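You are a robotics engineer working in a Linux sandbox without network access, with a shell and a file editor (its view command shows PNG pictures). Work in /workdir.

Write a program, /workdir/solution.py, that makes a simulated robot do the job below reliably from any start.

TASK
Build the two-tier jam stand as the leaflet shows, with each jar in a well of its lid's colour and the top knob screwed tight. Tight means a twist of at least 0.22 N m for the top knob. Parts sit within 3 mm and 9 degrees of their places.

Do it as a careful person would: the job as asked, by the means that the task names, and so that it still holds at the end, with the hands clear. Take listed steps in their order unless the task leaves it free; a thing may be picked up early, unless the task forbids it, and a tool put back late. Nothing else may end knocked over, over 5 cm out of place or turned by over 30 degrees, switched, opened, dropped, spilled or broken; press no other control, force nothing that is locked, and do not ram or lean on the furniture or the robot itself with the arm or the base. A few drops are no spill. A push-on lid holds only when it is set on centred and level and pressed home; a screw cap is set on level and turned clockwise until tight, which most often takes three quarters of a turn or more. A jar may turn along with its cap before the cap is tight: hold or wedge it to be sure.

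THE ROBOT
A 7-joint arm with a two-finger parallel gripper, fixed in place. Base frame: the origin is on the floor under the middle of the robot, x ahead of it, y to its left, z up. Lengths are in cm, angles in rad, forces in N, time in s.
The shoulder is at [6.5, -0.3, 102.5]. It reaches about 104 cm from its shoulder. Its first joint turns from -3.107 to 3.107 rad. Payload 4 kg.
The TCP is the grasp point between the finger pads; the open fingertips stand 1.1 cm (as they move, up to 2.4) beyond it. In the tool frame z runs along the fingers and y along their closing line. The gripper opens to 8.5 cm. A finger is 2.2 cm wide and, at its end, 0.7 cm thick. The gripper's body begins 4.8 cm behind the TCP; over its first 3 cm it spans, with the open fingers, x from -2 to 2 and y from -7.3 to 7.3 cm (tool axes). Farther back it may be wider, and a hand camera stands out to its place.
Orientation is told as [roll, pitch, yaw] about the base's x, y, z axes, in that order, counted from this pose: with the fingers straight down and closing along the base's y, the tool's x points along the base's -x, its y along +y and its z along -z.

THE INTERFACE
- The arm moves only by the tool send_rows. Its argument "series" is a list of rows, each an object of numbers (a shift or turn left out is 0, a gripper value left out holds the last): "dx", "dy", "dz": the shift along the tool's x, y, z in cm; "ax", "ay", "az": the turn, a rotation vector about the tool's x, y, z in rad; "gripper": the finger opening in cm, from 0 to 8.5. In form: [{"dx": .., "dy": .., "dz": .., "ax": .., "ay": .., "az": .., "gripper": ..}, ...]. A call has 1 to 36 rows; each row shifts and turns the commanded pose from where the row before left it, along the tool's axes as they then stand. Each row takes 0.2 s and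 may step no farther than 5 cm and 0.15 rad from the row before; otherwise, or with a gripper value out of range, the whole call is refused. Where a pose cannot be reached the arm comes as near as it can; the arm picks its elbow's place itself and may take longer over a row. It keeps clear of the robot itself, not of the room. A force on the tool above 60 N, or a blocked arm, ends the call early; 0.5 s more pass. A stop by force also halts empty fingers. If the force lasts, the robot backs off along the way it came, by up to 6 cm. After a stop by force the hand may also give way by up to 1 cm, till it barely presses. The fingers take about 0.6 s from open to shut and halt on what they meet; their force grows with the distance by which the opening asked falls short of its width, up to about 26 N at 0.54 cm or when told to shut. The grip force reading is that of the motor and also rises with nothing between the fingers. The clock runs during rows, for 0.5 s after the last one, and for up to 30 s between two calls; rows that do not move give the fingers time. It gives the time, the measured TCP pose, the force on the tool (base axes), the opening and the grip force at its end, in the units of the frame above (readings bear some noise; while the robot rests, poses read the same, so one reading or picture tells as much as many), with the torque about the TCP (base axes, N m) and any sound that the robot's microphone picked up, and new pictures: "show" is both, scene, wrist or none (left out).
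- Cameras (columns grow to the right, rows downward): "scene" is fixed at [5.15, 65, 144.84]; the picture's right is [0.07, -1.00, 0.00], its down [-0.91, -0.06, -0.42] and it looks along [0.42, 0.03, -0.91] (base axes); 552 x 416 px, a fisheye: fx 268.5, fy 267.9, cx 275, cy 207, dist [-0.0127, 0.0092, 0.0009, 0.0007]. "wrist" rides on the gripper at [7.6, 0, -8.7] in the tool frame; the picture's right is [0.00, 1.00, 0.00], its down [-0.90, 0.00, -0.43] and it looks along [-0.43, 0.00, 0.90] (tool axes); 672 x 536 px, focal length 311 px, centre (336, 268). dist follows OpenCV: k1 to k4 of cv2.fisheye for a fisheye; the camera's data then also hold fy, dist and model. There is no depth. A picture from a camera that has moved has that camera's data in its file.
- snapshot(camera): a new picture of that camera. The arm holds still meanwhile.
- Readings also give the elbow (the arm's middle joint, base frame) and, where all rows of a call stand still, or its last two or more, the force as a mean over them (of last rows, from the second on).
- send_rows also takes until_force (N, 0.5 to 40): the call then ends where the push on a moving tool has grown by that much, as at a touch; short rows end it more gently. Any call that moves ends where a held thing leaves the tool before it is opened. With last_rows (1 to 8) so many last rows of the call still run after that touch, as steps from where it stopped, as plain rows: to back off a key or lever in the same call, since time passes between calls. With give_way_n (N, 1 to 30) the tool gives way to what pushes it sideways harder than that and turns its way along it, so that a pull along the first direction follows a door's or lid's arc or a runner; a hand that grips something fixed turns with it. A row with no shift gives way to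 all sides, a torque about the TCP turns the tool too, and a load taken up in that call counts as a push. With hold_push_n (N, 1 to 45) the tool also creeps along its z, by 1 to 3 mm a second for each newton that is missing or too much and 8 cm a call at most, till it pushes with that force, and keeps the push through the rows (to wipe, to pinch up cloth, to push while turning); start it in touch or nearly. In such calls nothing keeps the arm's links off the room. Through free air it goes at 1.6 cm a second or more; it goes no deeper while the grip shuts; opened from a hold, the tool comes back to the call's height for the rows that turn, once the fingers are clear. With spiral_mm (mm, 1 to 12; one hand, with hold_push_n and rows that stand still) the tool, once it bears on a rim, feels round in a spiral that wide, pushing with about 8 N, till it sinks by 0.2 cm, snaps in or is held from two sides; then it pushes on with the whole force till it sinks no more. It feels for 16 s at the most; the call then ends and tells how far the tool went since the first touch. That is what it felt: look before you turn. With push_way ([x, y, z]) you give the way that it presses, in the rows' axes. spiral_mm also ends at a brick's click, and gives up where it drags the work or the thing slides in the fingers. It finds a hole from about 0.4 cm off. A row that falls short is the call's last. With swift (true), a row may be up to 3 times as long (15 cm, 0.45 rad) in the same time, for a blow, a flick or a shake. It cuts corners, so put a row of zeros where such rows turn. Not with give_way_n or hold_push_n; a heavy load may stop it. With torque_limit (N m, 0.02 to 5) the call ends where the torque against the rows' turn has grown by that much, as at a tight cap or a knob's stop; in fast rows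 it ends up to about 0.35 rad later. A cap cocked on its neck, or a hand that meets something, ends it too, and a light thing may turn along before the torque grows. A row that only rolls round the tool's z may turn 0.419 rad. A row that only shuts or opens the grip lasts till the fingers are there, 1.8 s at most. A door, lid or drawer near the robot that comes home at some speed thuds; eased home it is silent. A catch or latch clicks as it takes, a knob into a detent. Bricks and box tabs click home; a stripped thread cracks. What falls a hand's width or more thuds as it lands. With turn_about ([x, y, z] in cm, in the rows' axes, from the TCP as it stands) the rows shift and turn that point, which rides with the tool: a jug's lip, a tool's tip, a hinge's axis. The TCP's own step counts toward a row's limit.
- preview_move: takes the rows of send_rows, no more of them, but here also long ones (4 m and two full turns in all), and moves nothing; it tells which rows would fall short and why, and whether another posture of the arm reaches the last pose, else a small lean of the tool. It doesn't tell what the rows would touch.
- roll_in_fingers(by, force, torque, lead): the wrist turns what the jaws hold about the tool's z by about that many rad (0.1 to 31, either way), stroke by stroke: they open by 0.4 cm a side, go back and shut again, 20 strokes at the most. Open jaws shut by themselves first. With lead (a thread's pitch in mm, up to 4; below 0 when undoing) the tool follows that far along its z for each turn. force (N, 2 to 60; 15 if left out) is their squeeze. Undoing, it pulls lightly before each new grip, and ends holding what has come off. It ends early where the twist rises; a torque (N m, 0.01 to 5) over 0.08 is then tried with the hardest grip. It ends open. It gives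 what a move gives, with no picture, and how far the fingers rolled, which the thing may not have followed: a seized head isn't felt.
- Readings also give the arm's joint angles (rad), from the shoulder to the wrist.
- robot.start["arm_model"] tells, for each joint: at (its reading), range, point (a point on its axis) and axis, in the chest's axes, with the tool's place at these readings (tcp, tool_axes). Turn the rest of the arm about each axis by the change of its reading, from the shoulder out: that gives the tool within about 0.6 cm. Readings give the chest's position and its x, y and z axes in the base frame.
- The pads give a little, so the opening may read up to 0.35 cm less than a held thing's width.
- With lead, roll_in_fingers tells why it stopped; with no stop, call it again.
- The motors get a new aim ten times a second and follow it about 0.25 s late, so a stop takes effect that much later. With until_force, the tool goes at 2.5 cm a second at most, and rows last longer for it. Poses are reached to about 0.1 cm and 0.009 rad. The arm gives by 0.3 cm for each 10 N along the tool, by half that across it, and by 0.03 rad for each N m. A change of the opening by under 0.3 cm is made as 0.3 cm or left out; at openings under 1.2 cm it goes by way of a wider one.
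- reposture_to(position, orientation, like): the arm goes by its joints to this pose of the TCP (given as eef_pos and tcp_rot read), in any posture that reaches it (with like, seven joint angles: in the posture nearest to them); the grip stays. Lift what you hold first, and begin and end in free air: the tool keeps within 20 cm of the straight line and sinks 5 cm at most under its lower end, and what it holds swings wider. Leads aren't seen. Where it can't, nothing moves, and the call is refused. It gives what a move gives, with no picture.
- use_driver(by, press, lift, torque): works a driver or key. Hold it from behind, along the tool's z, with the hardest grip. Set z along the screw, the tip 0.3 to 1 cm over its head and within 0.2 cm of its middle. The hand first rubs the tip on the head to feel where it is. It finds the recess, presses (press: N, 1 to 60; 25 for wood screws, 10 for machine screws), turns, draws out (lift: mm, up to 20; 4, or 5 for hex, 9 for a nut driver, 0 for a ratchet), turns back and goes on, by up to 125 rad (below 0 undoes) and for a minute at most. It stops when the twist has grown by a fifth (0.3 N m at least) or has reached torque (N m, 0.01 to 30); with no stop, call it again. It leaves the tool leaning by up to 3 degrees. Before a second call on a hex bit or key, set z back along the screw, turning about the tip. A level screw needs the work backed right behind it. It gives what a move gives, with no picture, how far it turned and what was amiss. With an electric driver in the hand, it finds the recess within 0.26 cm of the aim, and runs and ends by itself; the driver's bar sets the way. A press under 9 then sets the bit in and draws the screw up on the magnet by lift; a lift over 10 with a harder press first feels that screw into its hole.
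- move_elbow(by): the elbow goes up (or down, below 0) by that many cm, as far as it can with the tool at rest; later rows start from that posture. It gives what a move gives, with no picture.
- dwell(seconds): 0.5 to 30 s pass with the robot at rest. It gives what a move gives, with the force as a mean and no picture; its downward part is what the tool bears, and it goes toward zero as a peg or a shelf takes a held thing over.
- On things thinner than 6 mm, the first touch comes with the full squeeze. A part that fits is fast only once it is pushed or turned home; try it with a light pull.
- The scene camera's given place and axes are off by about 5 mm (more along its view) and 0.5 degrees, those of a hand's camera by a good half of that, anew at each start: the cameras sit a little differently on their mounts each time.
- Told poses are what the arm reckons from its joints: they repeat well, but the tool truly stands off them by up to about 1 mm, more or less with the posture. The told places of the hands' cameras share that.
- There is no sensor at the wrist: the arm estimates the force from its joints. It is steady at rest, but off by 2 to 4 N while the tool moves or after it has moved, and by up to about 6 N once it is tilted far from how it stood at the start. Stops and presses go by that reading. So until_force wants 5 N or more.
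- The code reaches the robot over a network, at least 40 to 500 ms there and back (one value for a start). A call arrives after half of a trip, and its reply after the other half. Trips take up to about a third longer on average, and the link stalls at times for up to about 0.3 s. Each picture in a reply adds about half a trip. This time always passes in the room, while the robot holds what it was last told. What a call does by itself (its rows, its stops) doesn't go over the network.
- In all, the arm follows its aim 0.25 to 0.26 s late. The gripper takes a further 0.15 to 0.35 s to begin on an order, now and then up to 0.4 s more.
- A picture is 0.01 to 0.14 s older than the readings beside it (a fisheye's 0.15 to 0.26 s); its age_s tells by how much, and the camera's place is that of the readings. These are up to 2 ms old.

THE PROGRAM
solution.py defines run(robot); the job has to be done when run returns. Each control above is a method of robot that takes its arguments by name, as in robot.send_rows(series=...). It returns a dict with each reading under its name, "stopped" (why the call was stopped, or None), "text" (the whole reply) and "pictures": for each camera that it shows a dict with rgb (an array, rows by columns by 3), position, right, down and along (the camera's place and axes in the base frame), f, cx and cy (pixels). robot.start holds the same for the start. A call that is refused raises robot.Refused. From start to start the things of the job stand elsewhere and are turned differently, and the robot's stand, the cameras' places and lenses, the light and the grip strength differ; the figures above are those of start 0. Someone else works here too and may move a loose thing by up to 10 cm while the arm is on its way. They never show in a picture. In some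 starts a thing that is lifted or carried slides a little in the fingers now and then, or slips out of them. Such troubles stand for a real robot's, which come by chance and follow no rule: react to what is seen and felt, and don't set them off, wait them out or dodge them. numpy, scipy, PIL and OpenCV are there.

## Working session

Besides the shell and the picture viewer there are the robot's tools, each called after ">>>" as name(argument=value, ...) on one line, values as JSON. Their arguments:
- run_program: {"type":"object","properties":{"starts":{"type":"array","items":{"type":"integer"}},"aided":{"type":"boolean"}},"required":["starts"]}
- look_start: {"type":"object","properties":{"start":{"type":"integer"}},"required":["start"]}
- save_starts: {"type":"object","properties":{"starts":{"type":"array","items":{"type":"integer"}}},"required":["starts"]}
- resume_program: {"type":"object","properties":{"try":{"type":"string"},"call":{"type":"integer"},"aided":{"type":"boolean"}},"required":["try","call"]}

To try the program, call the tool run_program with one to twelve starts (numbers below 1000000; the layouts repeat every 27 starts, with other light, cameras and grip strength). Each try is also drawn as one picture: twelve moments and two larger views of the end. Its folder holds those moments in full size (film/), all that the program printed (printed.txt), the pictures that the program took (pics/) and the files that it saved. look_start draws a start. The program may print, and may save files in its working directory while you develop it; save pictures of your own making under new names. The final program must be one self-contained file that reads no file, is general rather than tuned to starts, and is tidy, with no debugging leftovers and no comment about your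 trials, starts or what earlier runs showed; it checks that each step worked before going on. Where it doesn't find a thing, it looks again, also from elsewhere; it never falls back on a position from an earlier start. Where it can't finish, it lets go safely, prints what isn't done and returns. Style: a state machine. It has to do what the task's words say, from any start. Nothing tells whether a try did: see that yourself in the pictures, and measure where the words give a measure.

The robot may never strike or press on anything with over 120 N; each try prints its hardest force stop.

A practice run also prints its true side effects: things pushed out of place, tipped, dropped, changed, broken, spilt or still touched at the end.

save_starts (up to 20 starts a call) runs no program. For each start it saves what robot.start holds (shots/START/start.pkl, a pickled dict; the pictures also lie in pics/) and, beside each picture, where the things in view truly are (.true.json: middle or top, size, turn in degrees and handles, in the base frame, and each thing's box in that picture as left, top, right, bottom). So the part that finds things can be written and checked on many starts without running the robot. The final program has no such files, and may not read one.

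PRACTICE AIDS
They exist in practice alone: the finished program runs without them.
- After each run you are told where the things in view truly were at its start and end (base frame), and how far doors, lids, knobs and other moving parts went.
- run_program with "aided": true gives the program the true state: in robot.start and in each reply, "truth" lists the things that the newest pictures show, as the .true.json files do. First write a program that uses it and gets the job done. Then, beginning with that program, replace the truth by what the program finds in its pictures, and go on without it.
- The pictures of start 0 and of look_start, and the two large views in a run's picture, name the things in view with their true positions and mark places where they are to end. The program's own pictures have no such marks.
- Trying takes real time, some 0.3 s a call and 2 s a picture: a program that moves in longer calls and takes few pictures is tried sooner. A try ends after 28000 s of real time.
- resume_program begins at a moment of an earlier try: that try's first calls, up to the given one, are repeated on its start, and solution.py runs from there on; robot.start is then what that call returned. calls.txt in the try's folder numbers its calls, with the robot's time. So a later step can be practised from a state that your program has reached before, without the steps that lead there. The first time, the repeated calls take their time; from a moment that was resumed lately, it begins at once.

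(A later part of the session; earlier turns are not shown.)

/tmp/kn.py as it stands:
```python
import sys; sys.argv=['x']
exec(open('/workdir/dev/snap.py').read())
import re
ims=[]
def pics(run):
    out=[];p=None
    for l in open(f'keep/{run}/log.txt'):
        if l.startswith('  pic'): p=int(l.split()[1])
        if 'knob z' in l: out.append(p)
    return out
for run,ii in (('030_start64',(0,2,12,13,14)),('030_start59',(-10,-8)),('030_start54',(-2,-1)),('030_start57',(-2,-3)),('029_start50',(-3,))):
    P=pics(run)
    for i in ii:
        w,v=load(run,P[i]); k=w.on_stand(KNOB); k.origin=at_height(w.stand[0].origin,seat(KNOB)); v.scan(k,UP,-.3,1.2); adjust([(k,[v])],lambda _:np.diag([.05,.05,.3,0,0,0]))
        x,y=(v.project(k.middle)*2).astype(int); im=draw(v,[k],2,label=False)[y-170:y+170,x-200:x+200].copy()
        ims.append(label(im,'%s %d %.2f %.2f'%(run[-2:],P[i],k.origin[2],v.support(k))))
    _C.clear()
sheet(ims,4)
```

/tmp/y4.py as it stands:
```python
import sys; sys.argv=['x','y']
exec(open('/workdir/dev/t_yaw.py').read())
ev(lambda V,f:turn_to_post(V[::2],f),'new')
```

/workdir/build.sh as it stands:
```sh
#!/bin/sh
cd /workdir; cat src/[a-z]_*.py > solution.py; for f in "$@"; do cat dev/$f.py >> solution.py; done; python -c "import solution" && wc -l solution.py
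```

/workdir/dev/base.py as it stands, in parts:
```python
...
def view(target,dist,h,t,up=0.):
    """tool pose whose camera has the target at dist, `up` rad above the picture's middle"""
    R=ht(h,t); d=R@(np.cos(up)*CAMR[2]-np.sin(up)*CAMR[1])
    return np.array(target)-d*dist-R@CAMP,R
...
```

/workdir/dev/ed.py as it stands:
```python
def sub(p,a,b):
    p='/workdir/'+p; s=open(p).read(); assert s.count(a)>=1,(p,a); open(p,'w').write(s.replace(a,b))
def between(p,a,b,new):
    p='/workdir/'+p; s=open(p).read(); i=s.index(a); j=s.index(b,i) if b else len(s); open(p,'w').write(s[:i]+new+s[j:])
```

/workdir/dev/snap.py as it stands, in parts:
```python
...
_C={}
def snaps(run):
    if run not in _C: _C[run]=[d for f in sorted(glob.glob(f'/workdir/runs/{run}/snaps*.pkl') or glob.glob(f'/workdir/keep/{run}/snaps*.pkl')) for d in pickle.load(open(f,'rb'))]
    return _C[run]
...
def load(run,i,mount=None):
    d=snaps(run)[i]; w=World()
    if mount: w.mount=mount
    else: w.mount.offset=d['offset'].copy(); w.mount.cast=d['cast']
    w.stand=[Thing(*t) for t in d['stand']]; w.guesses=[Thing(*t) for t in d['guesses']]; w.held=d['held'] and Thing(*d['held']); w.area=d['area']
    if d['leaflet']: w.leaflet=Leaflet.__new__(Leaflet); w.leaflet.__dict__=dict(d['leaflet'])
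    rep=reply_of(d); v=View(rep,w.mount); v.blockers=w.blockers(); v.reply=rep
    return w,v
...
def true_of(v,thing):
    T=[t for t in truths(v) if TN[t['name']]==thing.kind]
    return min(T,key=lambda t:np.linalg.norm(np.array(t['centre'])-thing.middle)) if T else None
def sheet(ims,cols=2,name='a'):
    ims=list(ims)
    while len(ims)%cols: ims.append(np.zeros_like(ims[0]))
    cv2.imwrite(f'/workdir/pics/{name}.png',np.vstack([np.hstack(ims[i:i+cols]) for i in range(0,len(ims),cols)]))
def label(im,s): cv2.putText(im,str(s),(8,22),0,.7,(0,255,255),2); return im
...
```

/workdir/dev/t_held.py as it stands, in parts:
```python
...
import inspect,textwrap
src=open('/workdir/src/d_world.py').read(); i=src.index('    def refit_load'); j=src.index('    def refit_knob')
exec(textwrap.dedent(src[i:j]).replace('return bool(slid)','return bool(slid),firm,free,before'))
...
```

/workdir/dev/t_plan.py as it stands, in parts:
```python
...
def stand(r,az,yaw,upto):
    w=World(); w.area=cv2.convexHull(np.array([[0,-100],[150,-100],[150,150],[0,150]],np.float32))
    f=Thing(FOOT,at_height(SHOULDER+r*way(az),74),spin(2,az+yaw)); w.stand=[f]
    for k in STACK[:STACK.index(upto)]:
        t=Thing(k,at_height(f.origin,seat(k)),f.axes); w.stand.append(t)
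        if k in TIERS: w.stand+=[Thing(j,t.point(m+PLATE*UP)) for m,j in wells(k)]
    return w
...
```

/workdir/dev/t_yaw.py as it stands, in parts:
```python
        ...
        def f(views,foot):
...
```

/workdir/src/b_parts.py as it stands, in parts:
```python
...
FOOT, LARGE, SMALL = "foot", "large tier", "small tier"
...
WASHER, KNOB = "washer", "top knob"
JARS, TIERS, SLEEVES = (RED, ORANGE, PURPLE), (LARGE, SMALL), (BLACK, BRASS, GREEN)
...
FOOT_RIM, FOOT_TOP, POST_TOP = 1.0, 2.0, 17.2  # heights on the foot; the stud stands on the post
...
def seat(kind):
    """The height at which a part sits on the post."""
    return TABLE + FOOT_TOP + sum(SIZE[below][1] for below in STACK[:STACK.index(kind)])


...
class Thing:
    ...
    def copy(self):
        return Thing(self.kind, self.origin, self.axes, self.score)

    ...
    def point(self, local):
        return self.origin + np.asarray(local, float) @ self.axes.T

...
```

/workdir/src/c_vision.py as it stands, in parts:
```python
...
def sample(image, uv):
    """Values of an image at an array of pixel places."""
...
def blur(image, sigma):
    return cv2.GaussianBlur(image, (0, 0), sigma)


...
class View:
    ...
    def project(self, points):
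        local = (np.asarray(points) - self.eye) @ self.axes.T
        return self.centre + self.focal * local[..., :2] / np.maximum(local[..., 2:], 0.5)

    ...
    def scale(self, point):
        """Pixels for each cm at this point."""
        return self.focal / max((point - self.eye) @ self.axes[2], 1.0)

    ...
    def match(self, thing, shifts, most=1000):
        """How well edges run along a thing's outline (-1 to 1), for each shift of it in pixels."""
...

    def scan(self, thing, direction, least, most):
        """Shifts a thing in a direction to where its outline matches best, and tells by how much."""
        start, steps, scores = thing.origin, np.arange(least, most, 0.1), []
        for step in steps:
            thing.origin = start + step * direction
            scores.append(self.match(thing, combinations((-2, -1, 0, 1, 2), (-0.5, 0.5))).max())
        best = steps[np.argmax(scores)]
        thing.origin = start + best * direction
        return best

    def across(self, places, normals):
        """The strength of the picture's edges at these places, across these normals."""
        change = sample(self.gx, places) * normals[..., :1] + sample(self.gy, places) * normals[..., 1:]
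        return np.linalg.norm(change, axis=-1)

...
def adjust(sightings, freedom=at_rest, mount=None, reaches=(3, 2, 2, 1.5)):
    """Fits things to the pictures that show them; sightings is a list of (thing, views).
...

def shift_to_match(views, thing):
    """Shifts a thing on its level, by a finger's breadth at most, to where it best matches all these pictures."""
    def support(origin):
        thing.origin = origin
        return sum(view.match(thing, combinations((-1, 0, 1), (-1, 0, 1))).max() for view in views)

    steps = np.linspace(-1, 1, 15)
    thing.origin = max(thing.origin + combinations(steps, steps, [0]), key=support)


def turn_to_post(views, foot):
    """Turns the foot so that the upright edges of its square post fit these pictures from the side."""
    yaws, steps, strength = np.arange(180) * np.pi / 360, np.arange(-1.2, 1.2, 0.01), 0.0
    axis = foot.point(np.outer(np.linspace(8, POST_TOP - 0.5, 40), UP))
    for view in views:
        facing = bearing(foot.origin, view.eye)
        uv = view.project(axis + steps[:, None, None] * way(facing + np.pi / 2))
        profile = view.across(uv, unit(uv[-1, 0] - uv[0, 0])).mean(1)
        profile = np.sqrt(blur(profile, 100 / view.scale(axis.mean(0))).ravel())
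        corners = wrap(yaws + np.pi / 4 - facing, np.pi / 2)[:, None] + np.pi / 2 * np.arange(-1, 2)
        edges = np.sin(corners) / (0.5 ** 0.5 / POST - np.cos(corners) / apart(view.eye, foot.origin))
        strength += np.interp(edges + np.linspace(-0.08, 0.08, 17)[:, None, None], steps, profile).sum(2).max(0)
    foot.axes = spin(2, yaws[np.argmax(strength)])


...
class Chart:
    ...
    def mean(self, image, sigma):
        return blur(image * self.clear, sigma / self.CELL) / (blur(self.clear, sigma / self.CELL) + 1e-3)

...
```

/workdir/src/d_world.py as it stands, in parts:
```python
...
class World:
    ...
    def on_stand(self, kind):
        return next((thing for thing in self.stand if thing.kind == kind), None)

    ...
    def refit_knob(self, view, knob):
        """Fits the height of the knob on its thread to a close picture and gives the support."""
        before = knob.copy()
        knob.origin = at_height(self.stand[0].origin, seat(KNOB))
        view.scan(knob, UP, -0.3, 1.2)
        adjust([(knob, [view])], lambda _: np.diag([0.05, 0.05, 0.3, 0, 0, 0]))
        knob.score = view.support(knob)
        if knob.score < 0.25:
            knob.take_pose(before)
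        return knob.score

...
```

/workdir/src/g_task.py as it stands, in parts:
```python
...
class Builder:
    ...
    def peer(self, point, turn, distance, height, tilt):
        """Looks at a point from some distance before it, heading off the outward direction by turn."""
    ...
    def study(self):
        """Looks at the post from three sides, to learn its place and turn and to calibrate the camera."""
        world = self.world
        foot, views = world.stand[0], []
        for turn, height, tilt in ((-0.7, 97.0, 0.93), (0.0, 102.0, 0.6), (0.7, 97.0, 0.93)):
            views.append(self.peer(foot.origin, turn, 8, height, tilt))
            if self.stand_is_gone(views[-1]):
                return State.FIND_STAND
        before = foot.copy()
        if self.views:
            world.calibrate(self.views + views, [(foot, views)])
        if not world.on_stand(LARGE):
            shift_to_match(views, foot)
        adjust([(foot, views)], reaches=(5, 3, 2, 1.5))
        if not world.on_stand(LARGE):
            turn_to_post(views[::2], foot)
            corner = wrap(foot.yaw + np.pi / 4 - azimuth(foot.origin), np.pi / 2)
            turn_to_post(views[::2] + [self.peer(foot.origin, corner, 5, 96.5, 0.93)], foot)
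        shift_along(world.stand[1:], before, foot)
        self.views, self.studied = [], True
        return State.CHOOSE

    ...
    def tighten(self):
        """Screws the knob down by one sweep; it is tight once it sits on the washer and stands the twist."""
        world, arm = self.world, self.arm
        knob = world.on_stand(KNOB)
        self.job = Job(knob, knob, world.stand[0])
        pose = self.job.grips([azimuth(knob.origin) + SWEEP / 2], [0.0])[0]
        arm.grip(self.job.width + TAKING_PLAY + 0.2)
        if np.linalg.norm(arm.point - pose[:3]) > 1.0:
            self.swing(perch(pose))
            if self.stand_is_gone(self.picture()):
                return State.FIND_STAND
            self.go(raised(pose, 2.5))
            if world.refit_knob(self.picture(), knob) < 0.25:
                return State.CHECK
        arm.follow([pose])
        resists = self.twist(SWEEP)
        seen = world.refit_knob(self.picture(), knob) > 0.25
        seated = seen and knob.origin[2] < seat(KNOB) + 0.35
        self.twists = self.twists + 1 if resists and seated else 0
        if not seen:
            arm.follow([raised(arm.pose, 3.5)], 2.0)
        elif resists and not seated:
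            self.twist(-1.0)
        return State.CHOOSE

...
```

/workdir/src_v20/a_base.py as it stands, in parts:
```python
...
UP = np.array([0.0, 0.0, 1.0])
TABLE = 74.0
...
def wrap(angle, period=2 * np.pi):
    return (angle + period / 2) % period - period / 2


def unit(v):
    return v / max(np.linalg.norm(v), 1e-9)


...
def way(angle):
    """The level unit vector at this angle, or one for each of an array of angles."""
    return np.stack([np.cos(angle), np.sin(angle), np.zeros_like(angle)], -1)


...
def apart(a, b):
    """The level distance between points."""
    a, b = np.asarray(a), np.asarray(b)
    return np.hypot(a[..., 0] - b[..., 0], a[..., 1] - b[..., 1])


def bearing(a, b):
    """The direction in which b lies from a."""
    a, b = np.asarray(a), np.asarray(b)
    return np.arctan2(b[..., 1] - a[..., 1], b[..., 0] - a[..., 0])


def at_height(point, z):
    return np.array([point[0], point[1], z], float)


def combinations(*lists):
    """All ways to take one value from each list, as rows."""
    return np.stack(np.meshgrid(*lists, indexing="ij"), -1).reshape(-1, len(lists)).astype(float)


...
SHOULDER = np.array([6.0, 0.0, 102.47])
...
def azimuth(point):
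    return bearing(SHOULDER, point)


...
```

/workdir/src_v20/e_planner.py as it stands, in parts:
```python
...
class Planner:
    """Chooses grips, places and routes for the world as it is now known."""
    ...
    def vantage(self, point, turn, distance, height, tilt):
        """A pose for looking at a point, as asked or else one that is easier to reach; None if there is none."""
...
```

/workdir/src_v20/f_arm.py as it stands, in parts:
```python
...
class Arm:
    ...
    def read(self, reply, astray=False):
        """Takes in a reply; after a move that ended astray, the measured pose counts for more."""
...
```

View /workdir/pics/a.png

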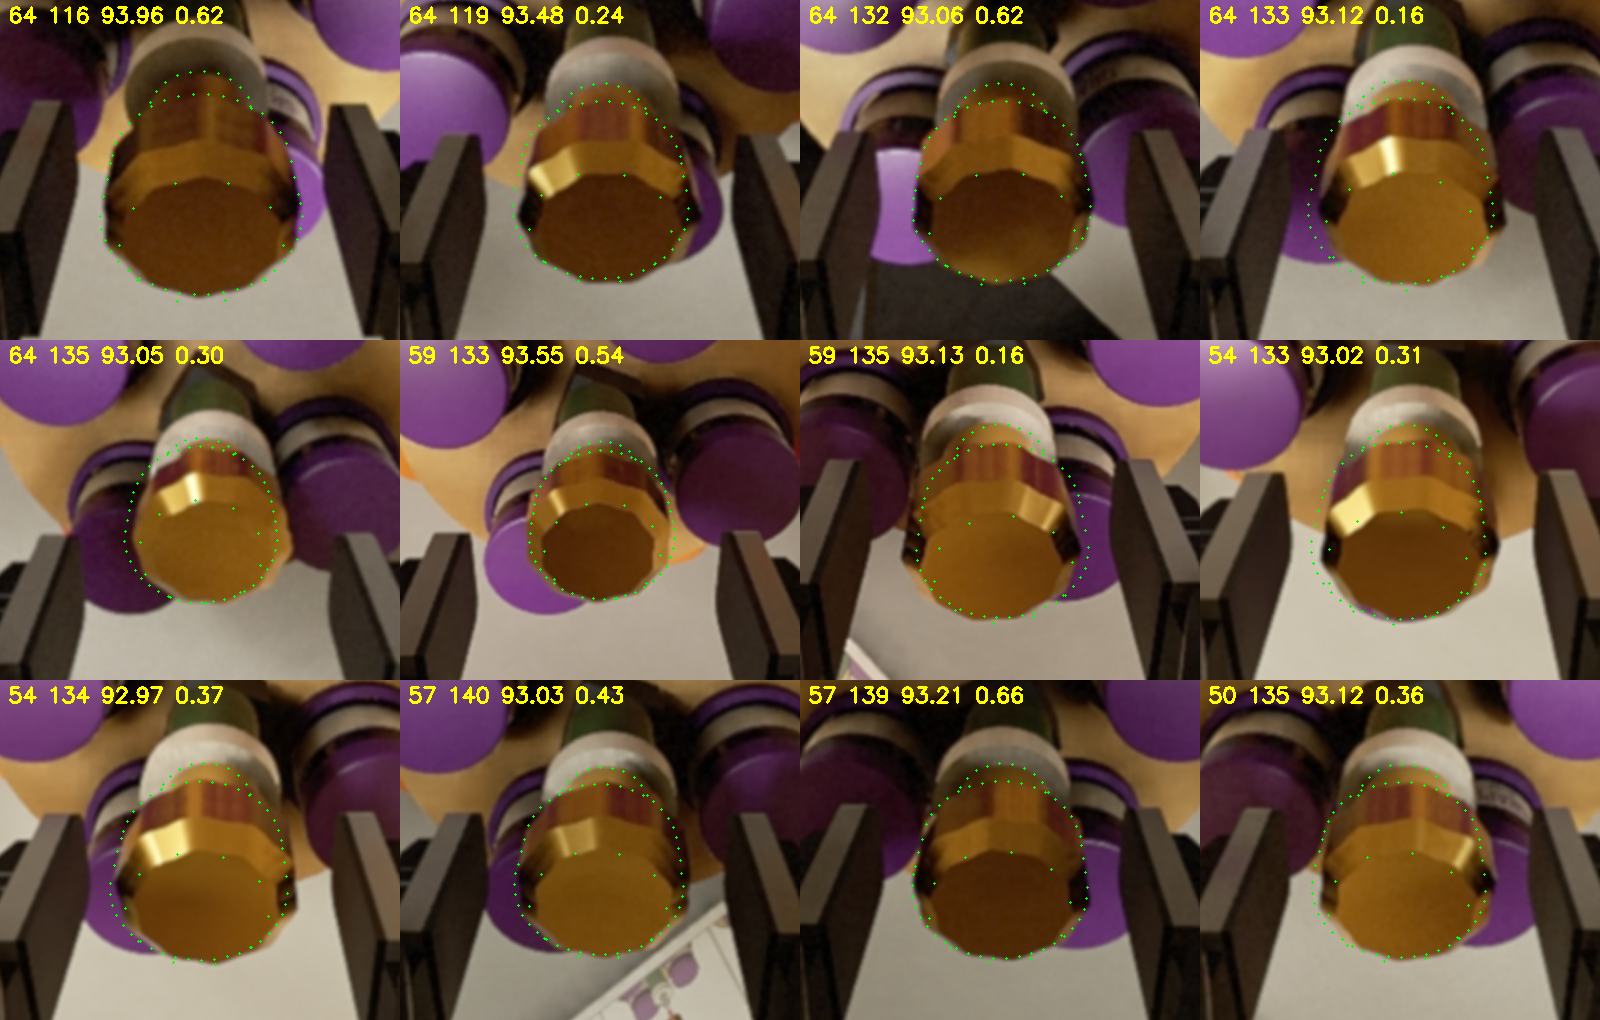

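```bash
cd /workdir && grep -n "\.scan(\|shift_to_match" src/*.py; python - <<'E'
exec(open('/workdir/dev/ed.py').read())
between('src/c_vision.py','    def scan(self, thing','    def across(self','')
between('src/c_vision.py','def shift_to_match(views, thing):','def turn_to_post','''def shift_to_match(views, thing, offsets):
    """Shifts a thing by that one of these offsets with which it best matches all these pictures."""
    def support(origin):
        thing.origin = origin
        return sum(view.match(thing, combinations((-1, 0, 1), (-1, 0, 1))).max() for view in views)

    thing.origin = max(thing.origin + offsets, key=support)


''')
sub('src/g_task.py','shift_to_match(views, foot)','shift_to_match(views, foot, combinations(np.linspace(-1, 1, 15), np.linspace(-1, 1, 15), [0]))')
sub('src/d_world.py','''        view.scan(knob, UP, -0.3, 1.2)
''','''        steps = combinations(np.linspace(-0.5, 0.5, 13), np.linspace(-0.3, 1.2, 16))
        shift_to_match([view], knob, steps @ [view.axes[0], UP])
''')
sub('src/g_task.py','seat(KNOB) + 0.35','seat(KNOB) + 0.5')
E
cat > /tmp/kn2.py <<'E'
exec(open('/tmp/kn.py').read().split('for run,ii')[0])
for run in ('030_start64','030_start59','030_start54','030_start57','029_start50'):
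    o=[]; t0=time.time()
    for i in pics(run)[:19]:
        w,v=load(run,i); k=w.on_stand(KNOB); s=w.refit_knob(v,k); o.append('%.2f/%.0f(%.0f)'%(k.origin[2]-93,100*s,100*apart(k.origin,w.stand[0].origin)))
    print(run,*o,round(time.time()-t0)); _C.clear()
ims=[]
for run in sorted(glob.glob('keep/030*')):
    run=run[5:]; I=[i for i,d in enumerate(snaps(run)) if d['state']=='study']; i=I[3]
    if I[3]!=I[0]+3: continue
    w,v=load(run,i); V=[load(run,k,w.mount)[1] for k in I[:4]]; f=w.stand[0]; y=np.radians(true_of(v,f)['yaw']); o=[]
    for use in ((0,),(2,),(3,),(0,2),(0,2,3)):
        turn_to_post([V[k] for k in use],f); o.append(round(np.degrees(wrap(f.yaw-y,np.pi/2)),1))
    print(run,*o,'ph',[round(np.degrees(wrap(y+np.pi/4-bearing(f.origin,V[k].eye),np.pi/2))) for k in (0,2,3)])
    a=v.project(f.point(UP*POST_TOP)); x,y_=int(a[0]),int(a[1])
    im=np.pad(np.asarray(v.reply['pictures']['wrist']['rgb']),((200,200),(200,200),(0,0)))[y_+200-60:y_+200+100,x+200-40:x+200+40]
    ims.append(label(cv2.resize(((im/255)**.7*255).astype(np.uint8)[:,:,::-1],None,fx=2.5,fy=2.5,interpolation=cv2.INTER_CUBIC),run[-2:])); _C.clear()
sheet(ims,8)
E
python /tmp/kn2.py
```

```text
src/c_vision.py:237:def shift_to_match(views, thing):
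src/d_world.py:258:        view.scan(knob, UP, -0.3, 1.2)
src/g_task.py:167:            shift_to_match(views, foot)
030_start64 0.96/62(9) 0.75/63(29) 0.62/66(18) 0.74/62(30) 0.72/61(30) 0.59/65(19) 0.78/58(9) 0.66/57(8) 0.59/60(6) 0.52/59(7) 0.40/59(7) 0.32/57(7) 0.06/64(9) 0.10/63(24) 0.14/67(29) 0.13/63(26) 0.15/67(28) 0.13/65(26) 0.15/68(24) 9
030_start59 0.79/48(25) 1.00/65(15) 0.71/50(27) 0.88/73(14) 0.55/59(27) 0.79/69(15) 0.46/57(26) 0.74/69(12) 0.41/59(26) 0.65/68(17) 0.37/56(26) 0.58/68(16) 0.29/57(26) 0.16/58(26) 0.40/70(14) 0.10/56(26) 0.35/67(14) 0.07/57(26) 0.32/69(16) 9
030_start54 0.91/62(16) 0.67/63(21) 0.88/65(16) 0.77/64(15) 0.67/69(16) 0.63/62(15) 0.50/61(15) 0.43/68(12) 0.33/62(12) 0.30/64(12) 0.26/67(12) 0.01/74(22) 0.09/63(20) 6
030_start57 0.89/71(13) 0.70/51(15) 0.80/62(14) 0.68/71(14) 0.61/67(11) 0.54/63(12) 0.44/67(11) 0.41/67(11) 0.31/66(10) 0.22/70(12) 0.21/70(11) 0.11/67(16) 0.20/68(12) 0.13/62(19) 0.20/69(11) 0.13/60(18) 0.10/61(19) 8
029_start50 0.81/59(16) 0.61/70(14) 0.75/59(16) 0.65/63(16) 0.55/62(14) 0.47/68(15) 0.43/57(15) 0.31/66(15) 0.25/66(12) 0.18/64(16) 0.11/66(6) -0.03/63(9) 6
030_start28 2.5 -1.0 3.5 1.0 2.0 ph [6, 16, -2]
030_start52 -2.0 -12.0 8.0 -1.0 -6.0 ph [-36, -26, 45]
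030_start54 2.5 0.5 1.5 1.5 1.5 ph [-9, 0, -6]
030_start57 1.0 -2.0 1.5 -0.5 0.5 ph [-14, -4, -3]
030_start59 3.5 0.5 2.0 2.0 2.0 ph [-3, 9, 0]
030_start62 3.5 0.0 1.0 2.5 1.5 ph [3, 13, -3]
030_start64 5.5 -2.0 -2.5 1.5 0.0 ph [11, -2, -1]
030_start67 2.5 0.5 0.5 1.0 1.0 ph [-17, -7, -4]
```

View /workdir/pics/a.png

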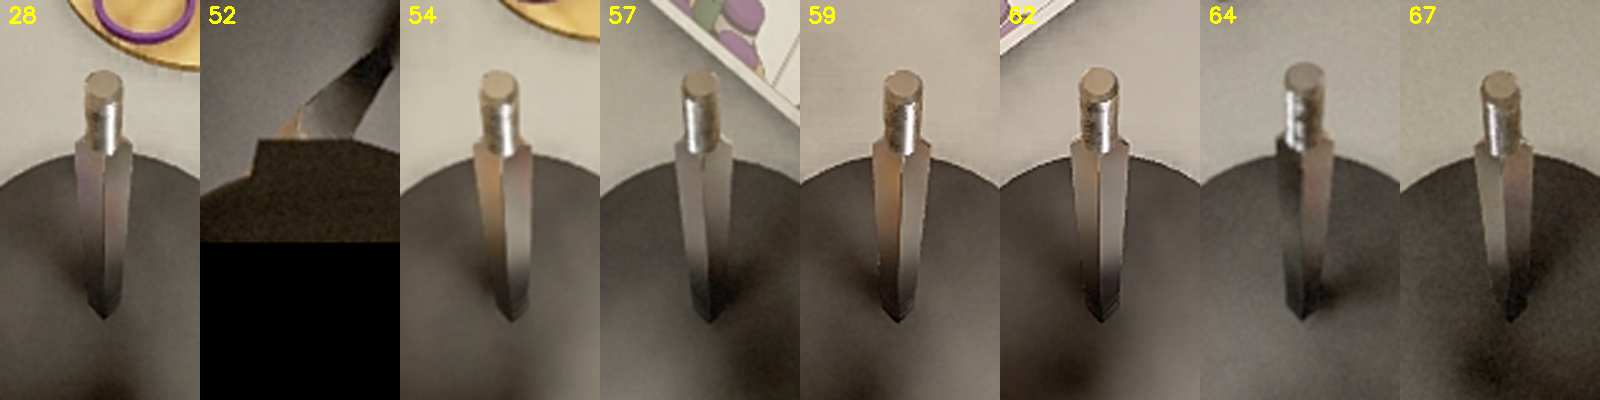

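```bash
cd /workdir && python - <<'E'
exec(open('/workdir/dev/ed.py').read())
sub('src/c_vision.py','''    """Shifts a thing by that one of these offsets with which it best matches all these pictures."""''','''    """Shifts a thing by that one of these offsets with which it best matches the pictures, and gives the support."""''')
sub('src/c_vision.py','''    thing.origin = max(thing.origin + offsets, key=support)
''','''    return float(support(max(thing.origin + offsets, key=support)))
''')
between('src/d_world.py','''        before = knob.copy()
''','''        if knob.score < 0.25:''','''        before, steps = knob.copy(), combinations(np.linspace(-0.5, 0.5, 15), np.linspace(-0.3, 1.2, 21))
        knob.origin = at_height(knob.origin, seat(KNOB))
        knob.score = shift_to_match([view], knob, steps @ [view.axes[0], UP])
''')
sub('src/d_world.py','if knob.score < 0.25:','if knob.score < 0.3:')
sub('src/g_task.py','knob) < 0.25','knob) < 0.3')
sub('src/g_task.py','knob) > 0.25','knob) > 0.3')
sub('src/c_vision.py','''        facing = bearing(foot.origin, view.eye)
''','''        facing, distance = bearing(foot.origin, view.eye), apart(foot.origin, view.eye)
''')
sub('src/c_vision.py','''        profile = view.across(uv, unit(uv[-1, 0] - uv[0, 0])).mean(1)
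        profile = np.sqrt(blur(profile, 100 / view.scale(axis.mean(0))).ravel())
''','''        profile = (view.across(uv, unit(uv[-1, 0] - uv[0, 0])) * sample(view.clear, uv)).mean(1)
        profile = distance ** 2 * np.sqrt(blur(profile, 100 / view.scale(axis.mean(0))).ravel())
''')
sub('src/c_vision.py','np.cos(corners) / apart(view.eye, foot.origin))','np.cos(corners) / distance)')
sub('src/g_task.py','''            turn_to_post(views[::2] + [self.peer(foot.origin, corner, 5, 96.5, 0.93)], foot)
''','''            corner_on = self.peer(foot.origin, corner - np.copysign(np.pi / 2, corner), 6, 96.5, 0.93)
            turn_to_post(views[::2] + [corner_on], foot)
''')
E
sed -n '/def refit_knob/,/def confirms/p' src/d_world.py; sed -n '/    def study/,/def find_stand/p' src/g_task.py
cat > /tmp/kn2.py <<'E'
exec(open('/tmp/kn.py').read().split('for run,ii')[0])
for run in ('030_start64','030_start59','030_start54','030_start57','029_start50'):
    o=[]; t0=time.time(); last=None
    for i in pics(run)[:19]:
        w,v=load(run,i); k=w.on_stand(KNOB)
        k.origin=at_height(w.stand[0].origin,93) if last is None else last
        s=w.refit_knob(v,k); last=k.origin; o.append('%.2f/%.0f(%.0f)'%(k.origin[2]-93,100*s,100*apart(k.origin,w.stand[0].origin)))
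    print(run,*o,round(time.time()-t0)); _C.clear()
run='030_start52'; I=[i for i,d in enumerate(snaps(run)) if d['state']=='study']; w,v=load(run,I[3]); f=w.stand[0]; o0=f.origin.copy()
for r in (43,46,54,65,72):
    f.origin=at_height(SHOULDER+r*way(azimuth(o0)),TABLE); w.leaflet=None
    print(r,[(round(p[3]-azimuth(f.origin),2),round(float(apart(p,f.origin)),1),p[2],p[4]) for p in (Planner(w).vantage(f.origin,t,6,96.5,.93).tolist() for t in (.79,-1.2,1.57))])
E
python /tmp/kn2.py | sed 's/np.float64//g'; python /tmp/y4.py
```

```text
    def refit_knob(self, view, knob):
        """Fits the height of the knob on its thread to a close picture and gives the support."""
        before, steps = knob.copy(), combinations(np.linspace(-0.5, 0.5, 15), np.linspace(-0.3, 1.2, 21))
        knob.origin = at_height(knob.origin, seat(KNOB))
        knob.score = shift_to_match([view], knob, steps @ [view.axes[0], UP])
        if knob.score < 0.3:
            knob.take_pose(before)
        return knob.score

    def confirms(self, view, part):
    def study(self):
        """Looks at the post from three sides, to learn its place and turn and to calibrate the camera."""
        world = self.world
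        foot, views = world.stand[0], []
        for turn, height, tilt in ((-0.7, 97.0, 0.93), (0.0, 102.0, 0.6), (0.7, 97.0, 0.93)):
            views.append(self.peer(foot.origin, turn, 8, height, tilt))
            if self.stand_is_gone(views[-1]):
                return State.FIND_STAND
        before = foot.copy()
        if self.views:
            world.calibrate(self.views + views, [(foot, views)])
        if not world.on_stand(LARGE):
            shift_to_match(views, foot, combinations(np.linspace(-1, 1, 15), np.linspace(-1, 1, 15), [0]))
        adjust([(foot, views)], reaches=(5, 3, 2, 1.5))
        if not world.on_stand(LARGE):
            turn_to_post(views[::2], foot)
            corner = wrap(foot.yaw + np.pi / 4 - azimuth(foot.origin), np.pi / 2)
            corner_on = self.peer(foot.origin, corner - np.copysign(np.pi / 2, corner), 6, 96.5, 0.93)
            turn_to_post(views[::2] + [corner_on], foot)
        shift_along(world.stand[1:], before, foot)
        self.views, self.studied = [], True
        return State.CHOOSE

    def find_stand(self):
030_start64 0.97/58(0) 0.75/63(29) 0.75/65(29) 0.83/62(29) 0.67/61(29) 0.75/63(29) 0.53/70(24) 0.45/64(24) 0.37/67(22) 0.30/72(22) 0.22/69(22) 0.15/68(24) 0.08/64(14) 0.08/64(27) 0.08/67(34) 0.07/62(27) 0.15/68(34) 0.07/64(27) 0.15/68(27) 12
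030_start59 0.75/49(21) 0.75/67(22) 0.82/57(32) 0.52/68(36) 0.82/59(44) 0.30/63(48) 0.75/53(51) 0.15/63(53) 0.75/51(57) 0.08/55(55) 0.68/51(51) -0.00/60(53) 0.67/47(53) 0.53/49(53) -0.07/62(51) 0.45/51(51) -0.22/61(51) 0.38/52(51) -0.23/60(53) 13
030_start54 0.97/59(14) 0.75/63(28) 0.68/71(30) 0.60/67(30) 0.45/71(30) 0.38/66(30) 0.30/68(27) 0.22/70(27) 0.15/66(27) 0.08/71(30) 0.08/70(30) 0.30/68(34) 0.23/60(29) 9
030_start57 0.90/69(14) 0.67/54(16) 0.68/64(18) 0.53/71(18) 0.53/66(18) 0.45/64(22) 0.30/69(22) 0.30/69(22) 0.22/67(22) 0.15/71(22) 0.15/72(22) 0.22/65(27) -0.00/67(31) 0.37/56(37) -0.15/61(37) 0.38/53(37) 0.38/59(37) 12
029_start50 0.82/60(14) 0.75/72(16) 0.60/58(22) 0.52/59(27) 0.45/57(18) 0.37/60(22) 0.22/55(22) 0.15/60(18) 0.08/62(22) 0.00/58(22) 0.15/69(9) 0.08/65(9) 9
43 [((0.79), 6.0, 96.5, 0.93), ((-1.2), 6.0, 96.5, 0.93), ((1.57), 6.0, 96.5, 0.93)]
46 [((0.79), 6.0, 96.5, 0.93), ((-1.2), 6.0, 96.5, 0.93), ((1.57), 6.0, 96.5, 0.93)]
54 [((0.79), 6.0, 96.5, 0.93), ((-1.2), 6.0, 96.5, 0.93), ((1.57), 6.0, 96.5, 0.93)]
65 [((0.79), 6.0, 96.5, 0.93), ((-1.2), 6.0, 96.5, 0.93), ((1.57), 6.5, 96.5, 0.93)]
72 [((0.79), 6.0, 96.5, 0.93), ((-1.2), 6.0, 96.5, 0.93), ((1.57), 11.2, 96.5, 0.93)]
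new n 40 rms 1.85 mean 0.89 [2.  2.  2.5 3.  6.  6.5]
```

```bash
cd /workdir && python - <<'E'
exec(open('/workdir/dev/ed.py').read())
sub('src/d_world.py','knob.origin = at_height(knob.origin, seat(KNOB))','knob.origin = at_height(self.stand[0].origin, seat(KNOB))')
E
cat > /tmp/kn3.py <<'E'
exec(open('/tmp/kn.py').read().split('for run,ii')[0])
for run in ('030_start64','030_start59','030_start54','030_start57','030_start28','030_start62','029_start50'):
    o=[]
    for i,d in enumerate(snaps(run)):
        if d['state']=='align' and d['held'][0] in JARS and len(o)<6:
            w,v=load(run,i); b=w.held.origin.copy(); adjust([(w.held,[v])],lambda _:np.diag([.5,.5,.5,0,0,0]),reaches=(8,6,4,3,2)); o.append((w.held.origin-b)@v.tool)
    print(run,'held',np.median(o,0).round(2),'mount',w.mount.offset.round(3)); o=[]
    for i in pics(run)[:15]:
        w,v=load(run,i); k=w.on_stand(KNOB); s=w.refit_knob(v,k); t=true_of(v,w.on_stand(SMALL)); 
        o.append('h%.1f k%.0f s%.0f t%s|'%(np.arctan2(v.tool[0,1],-v.tool[1,1]),100*(k.origin-v.tcp)@v.tool[:,1],100*(w.stand[0].origin-v.tcp)[:2]@v.tool[:2,1],t and round(100*(t['centre']-v.tcp)[:2]@v.tool[:2,1])))
    print('  ',*o); _C.clear()
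E
python /tmp/kn3.py
```

```text
030_start64 held [ 0.04  0.11 -0.04] mount [ 0.083  0.13   0.45   0.     0.003 -0.003]
   h-0.8 k4 s5 t0| h-3.1 k26 s-2 t14| h2.4 k17 s-5 t0| h-3.1 k27 s-1 t16| h-3.1 k26 s-2 t14| h2.4 k7 s-6 t-1| h-0.8 k13 s7 t1| h-0.8 k17 s11 t6| h-0.8 k5 s8 t3| h-0.8 k14 s5 t0| h-0.8 k9 s9 t4| h-0.8 k12 s5 t0| h1.7 k12 s4 t-3| h-3.1 k8 s-13 t3| h-3.1 k28 s-1 t15|
030_start59 held [ 0.11 -0.13 -0.16] mount [-0.117 -0.035 -0.089 -0.002  0.008 -0.001]
   h-1.4 k-10 s12 t7| h2.6 k-15 s-1 t-14| h-1.4 k-8 s13 t9| h2.6 k-10 s2 t-11| h-1.4 k-13 s14 t10| h2.6 k-16 s5 t-8| h-1.4 k-8 s13 t8| h2.6 k-0 s6 t-7| h-1.4 k-6 s15 t10| h2.6 k-15 s7 t-5| h-1.4 k-14 s14 t9| h2.6 k-9 s4 t-9| h-1.4 k-5 s16 t11| h-1.4 k-14 s15 t10| h2.6 k-23 s-8 t-21|
030_start54 held [ 0.03  0.08 -0.05] mount [ 0.633  0.046  0.131  0.003 -0.002  0.002]
   h-1.2 k13 s-2 t-6| h2.8 k26 s5 t16| h-1.2 k14 s2 t-2| h-1.2 k13 s1 t-3| h-1.2 k14 s0 t-4| h-1.2 k13 s1 t-3| h-1.2 k14 s1 t-3| h-1.2 k4 s-2 t-5| h-1.2 k8 s2 t-2| h-1.2 k12 s-1 t-5| h-1.2 k17 s10 t6| h2.5 k17 s-5 t3| h2.8 k10 s-12 t-1|
030_start57 held [ 0.06  0.08 -0.1 ] mount [ 0.478  0.144 -0.288 -0.     0.    -0.004]
   h-0.9 k17 s2 t5| h3.1 k17 s4 t15| h-0.9 k6 s0 t3| h-0.9 k13 s-2 t1| h-0.9 k14 s-1 t1| h-0.9 k6 s-1 t1| h-0.9 k15 s1 t3| h-0.9 k15 s0 t3| h-0.9 k12 s-0 t2| h-0.9 k15 s-0 t2| h-0.9 k16 s1 t4| h2.7 k7 s-7 t-2| h-0.9 k14 s-1 t2| h3.1 k5 s-8 t2| h-0.9 k21 s6 t9|
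030_start28 held [ 0.05 -0.02 -0.06] mount [ 0.208 -0.194 -0.079 -0.004  0.003  0.001]
   h-1.6 k3 s-5 t3| h-1.6 k-6 s-6 t2| h-1.6 k-8 s-6 t2| h-1.6 k-9 s-10 t-2| h-1.6 k-9 s-10 t-2| h-1.6 k-1 s-8 t0| h-1.6 k-1 s-6 t2| h-1.6 k-6 s-6 t2| h-1.6 k-7 s-6 t2| h0.9 k-6 s2 t-3| h2.4 k-0 s7 t0|
030_start62 held [ 0.06  0.04 -0.04] mount [ 0.087  0.073  0.048 -0.006  0.     0.001]
   h-1.2 k4 s-2 t-4| h2.7 k18 s5 t11| h-1.3 k2 s2 t0| h-1.3 k5 s-3 t-4| h-1.3 k-2 s-2 t-4| h-1.3 k-7 s-4 t-6| h-1.2 k-4 s-5 t-6| h-1.3 k4 s-3 t-5| h-1.2 k4 s-4 t-5| h-1.3 k-1 s-1 t-3| h1.4 k4 s4 t2| h2.6 k6 s-1 t4|
029_start50 held [ 0.05  0.09 -0.1 ] mount [ 0.516  0.026 -0.077 -0.003 -0.004  0.006]
   h-1.3 k9 s-5 t8| h2.7 k14 s-1 t-2| h-1.3 k8 s-7 t6| h-1.3 k4 s-9 t4| h-1.3 k8 s-7 t6| h-1.3 k8 s-6 t7| h-1.3 k9 s-6 t7| h-1.3 k8 s-7 t6| h-1.3 k8 s-5 t8| h-1.3 k6 s-8 t6| h1.3 k3 s11 t-5| h2.5 k9 s1 t-3|
```

```bash
cd /workdir && cat dev/drop.py; ./build.sh hook drop && awk 'length>120' src/*.py | head; cp -r src src_v21
```

```text
_DROP=1
2510 solution.py
```

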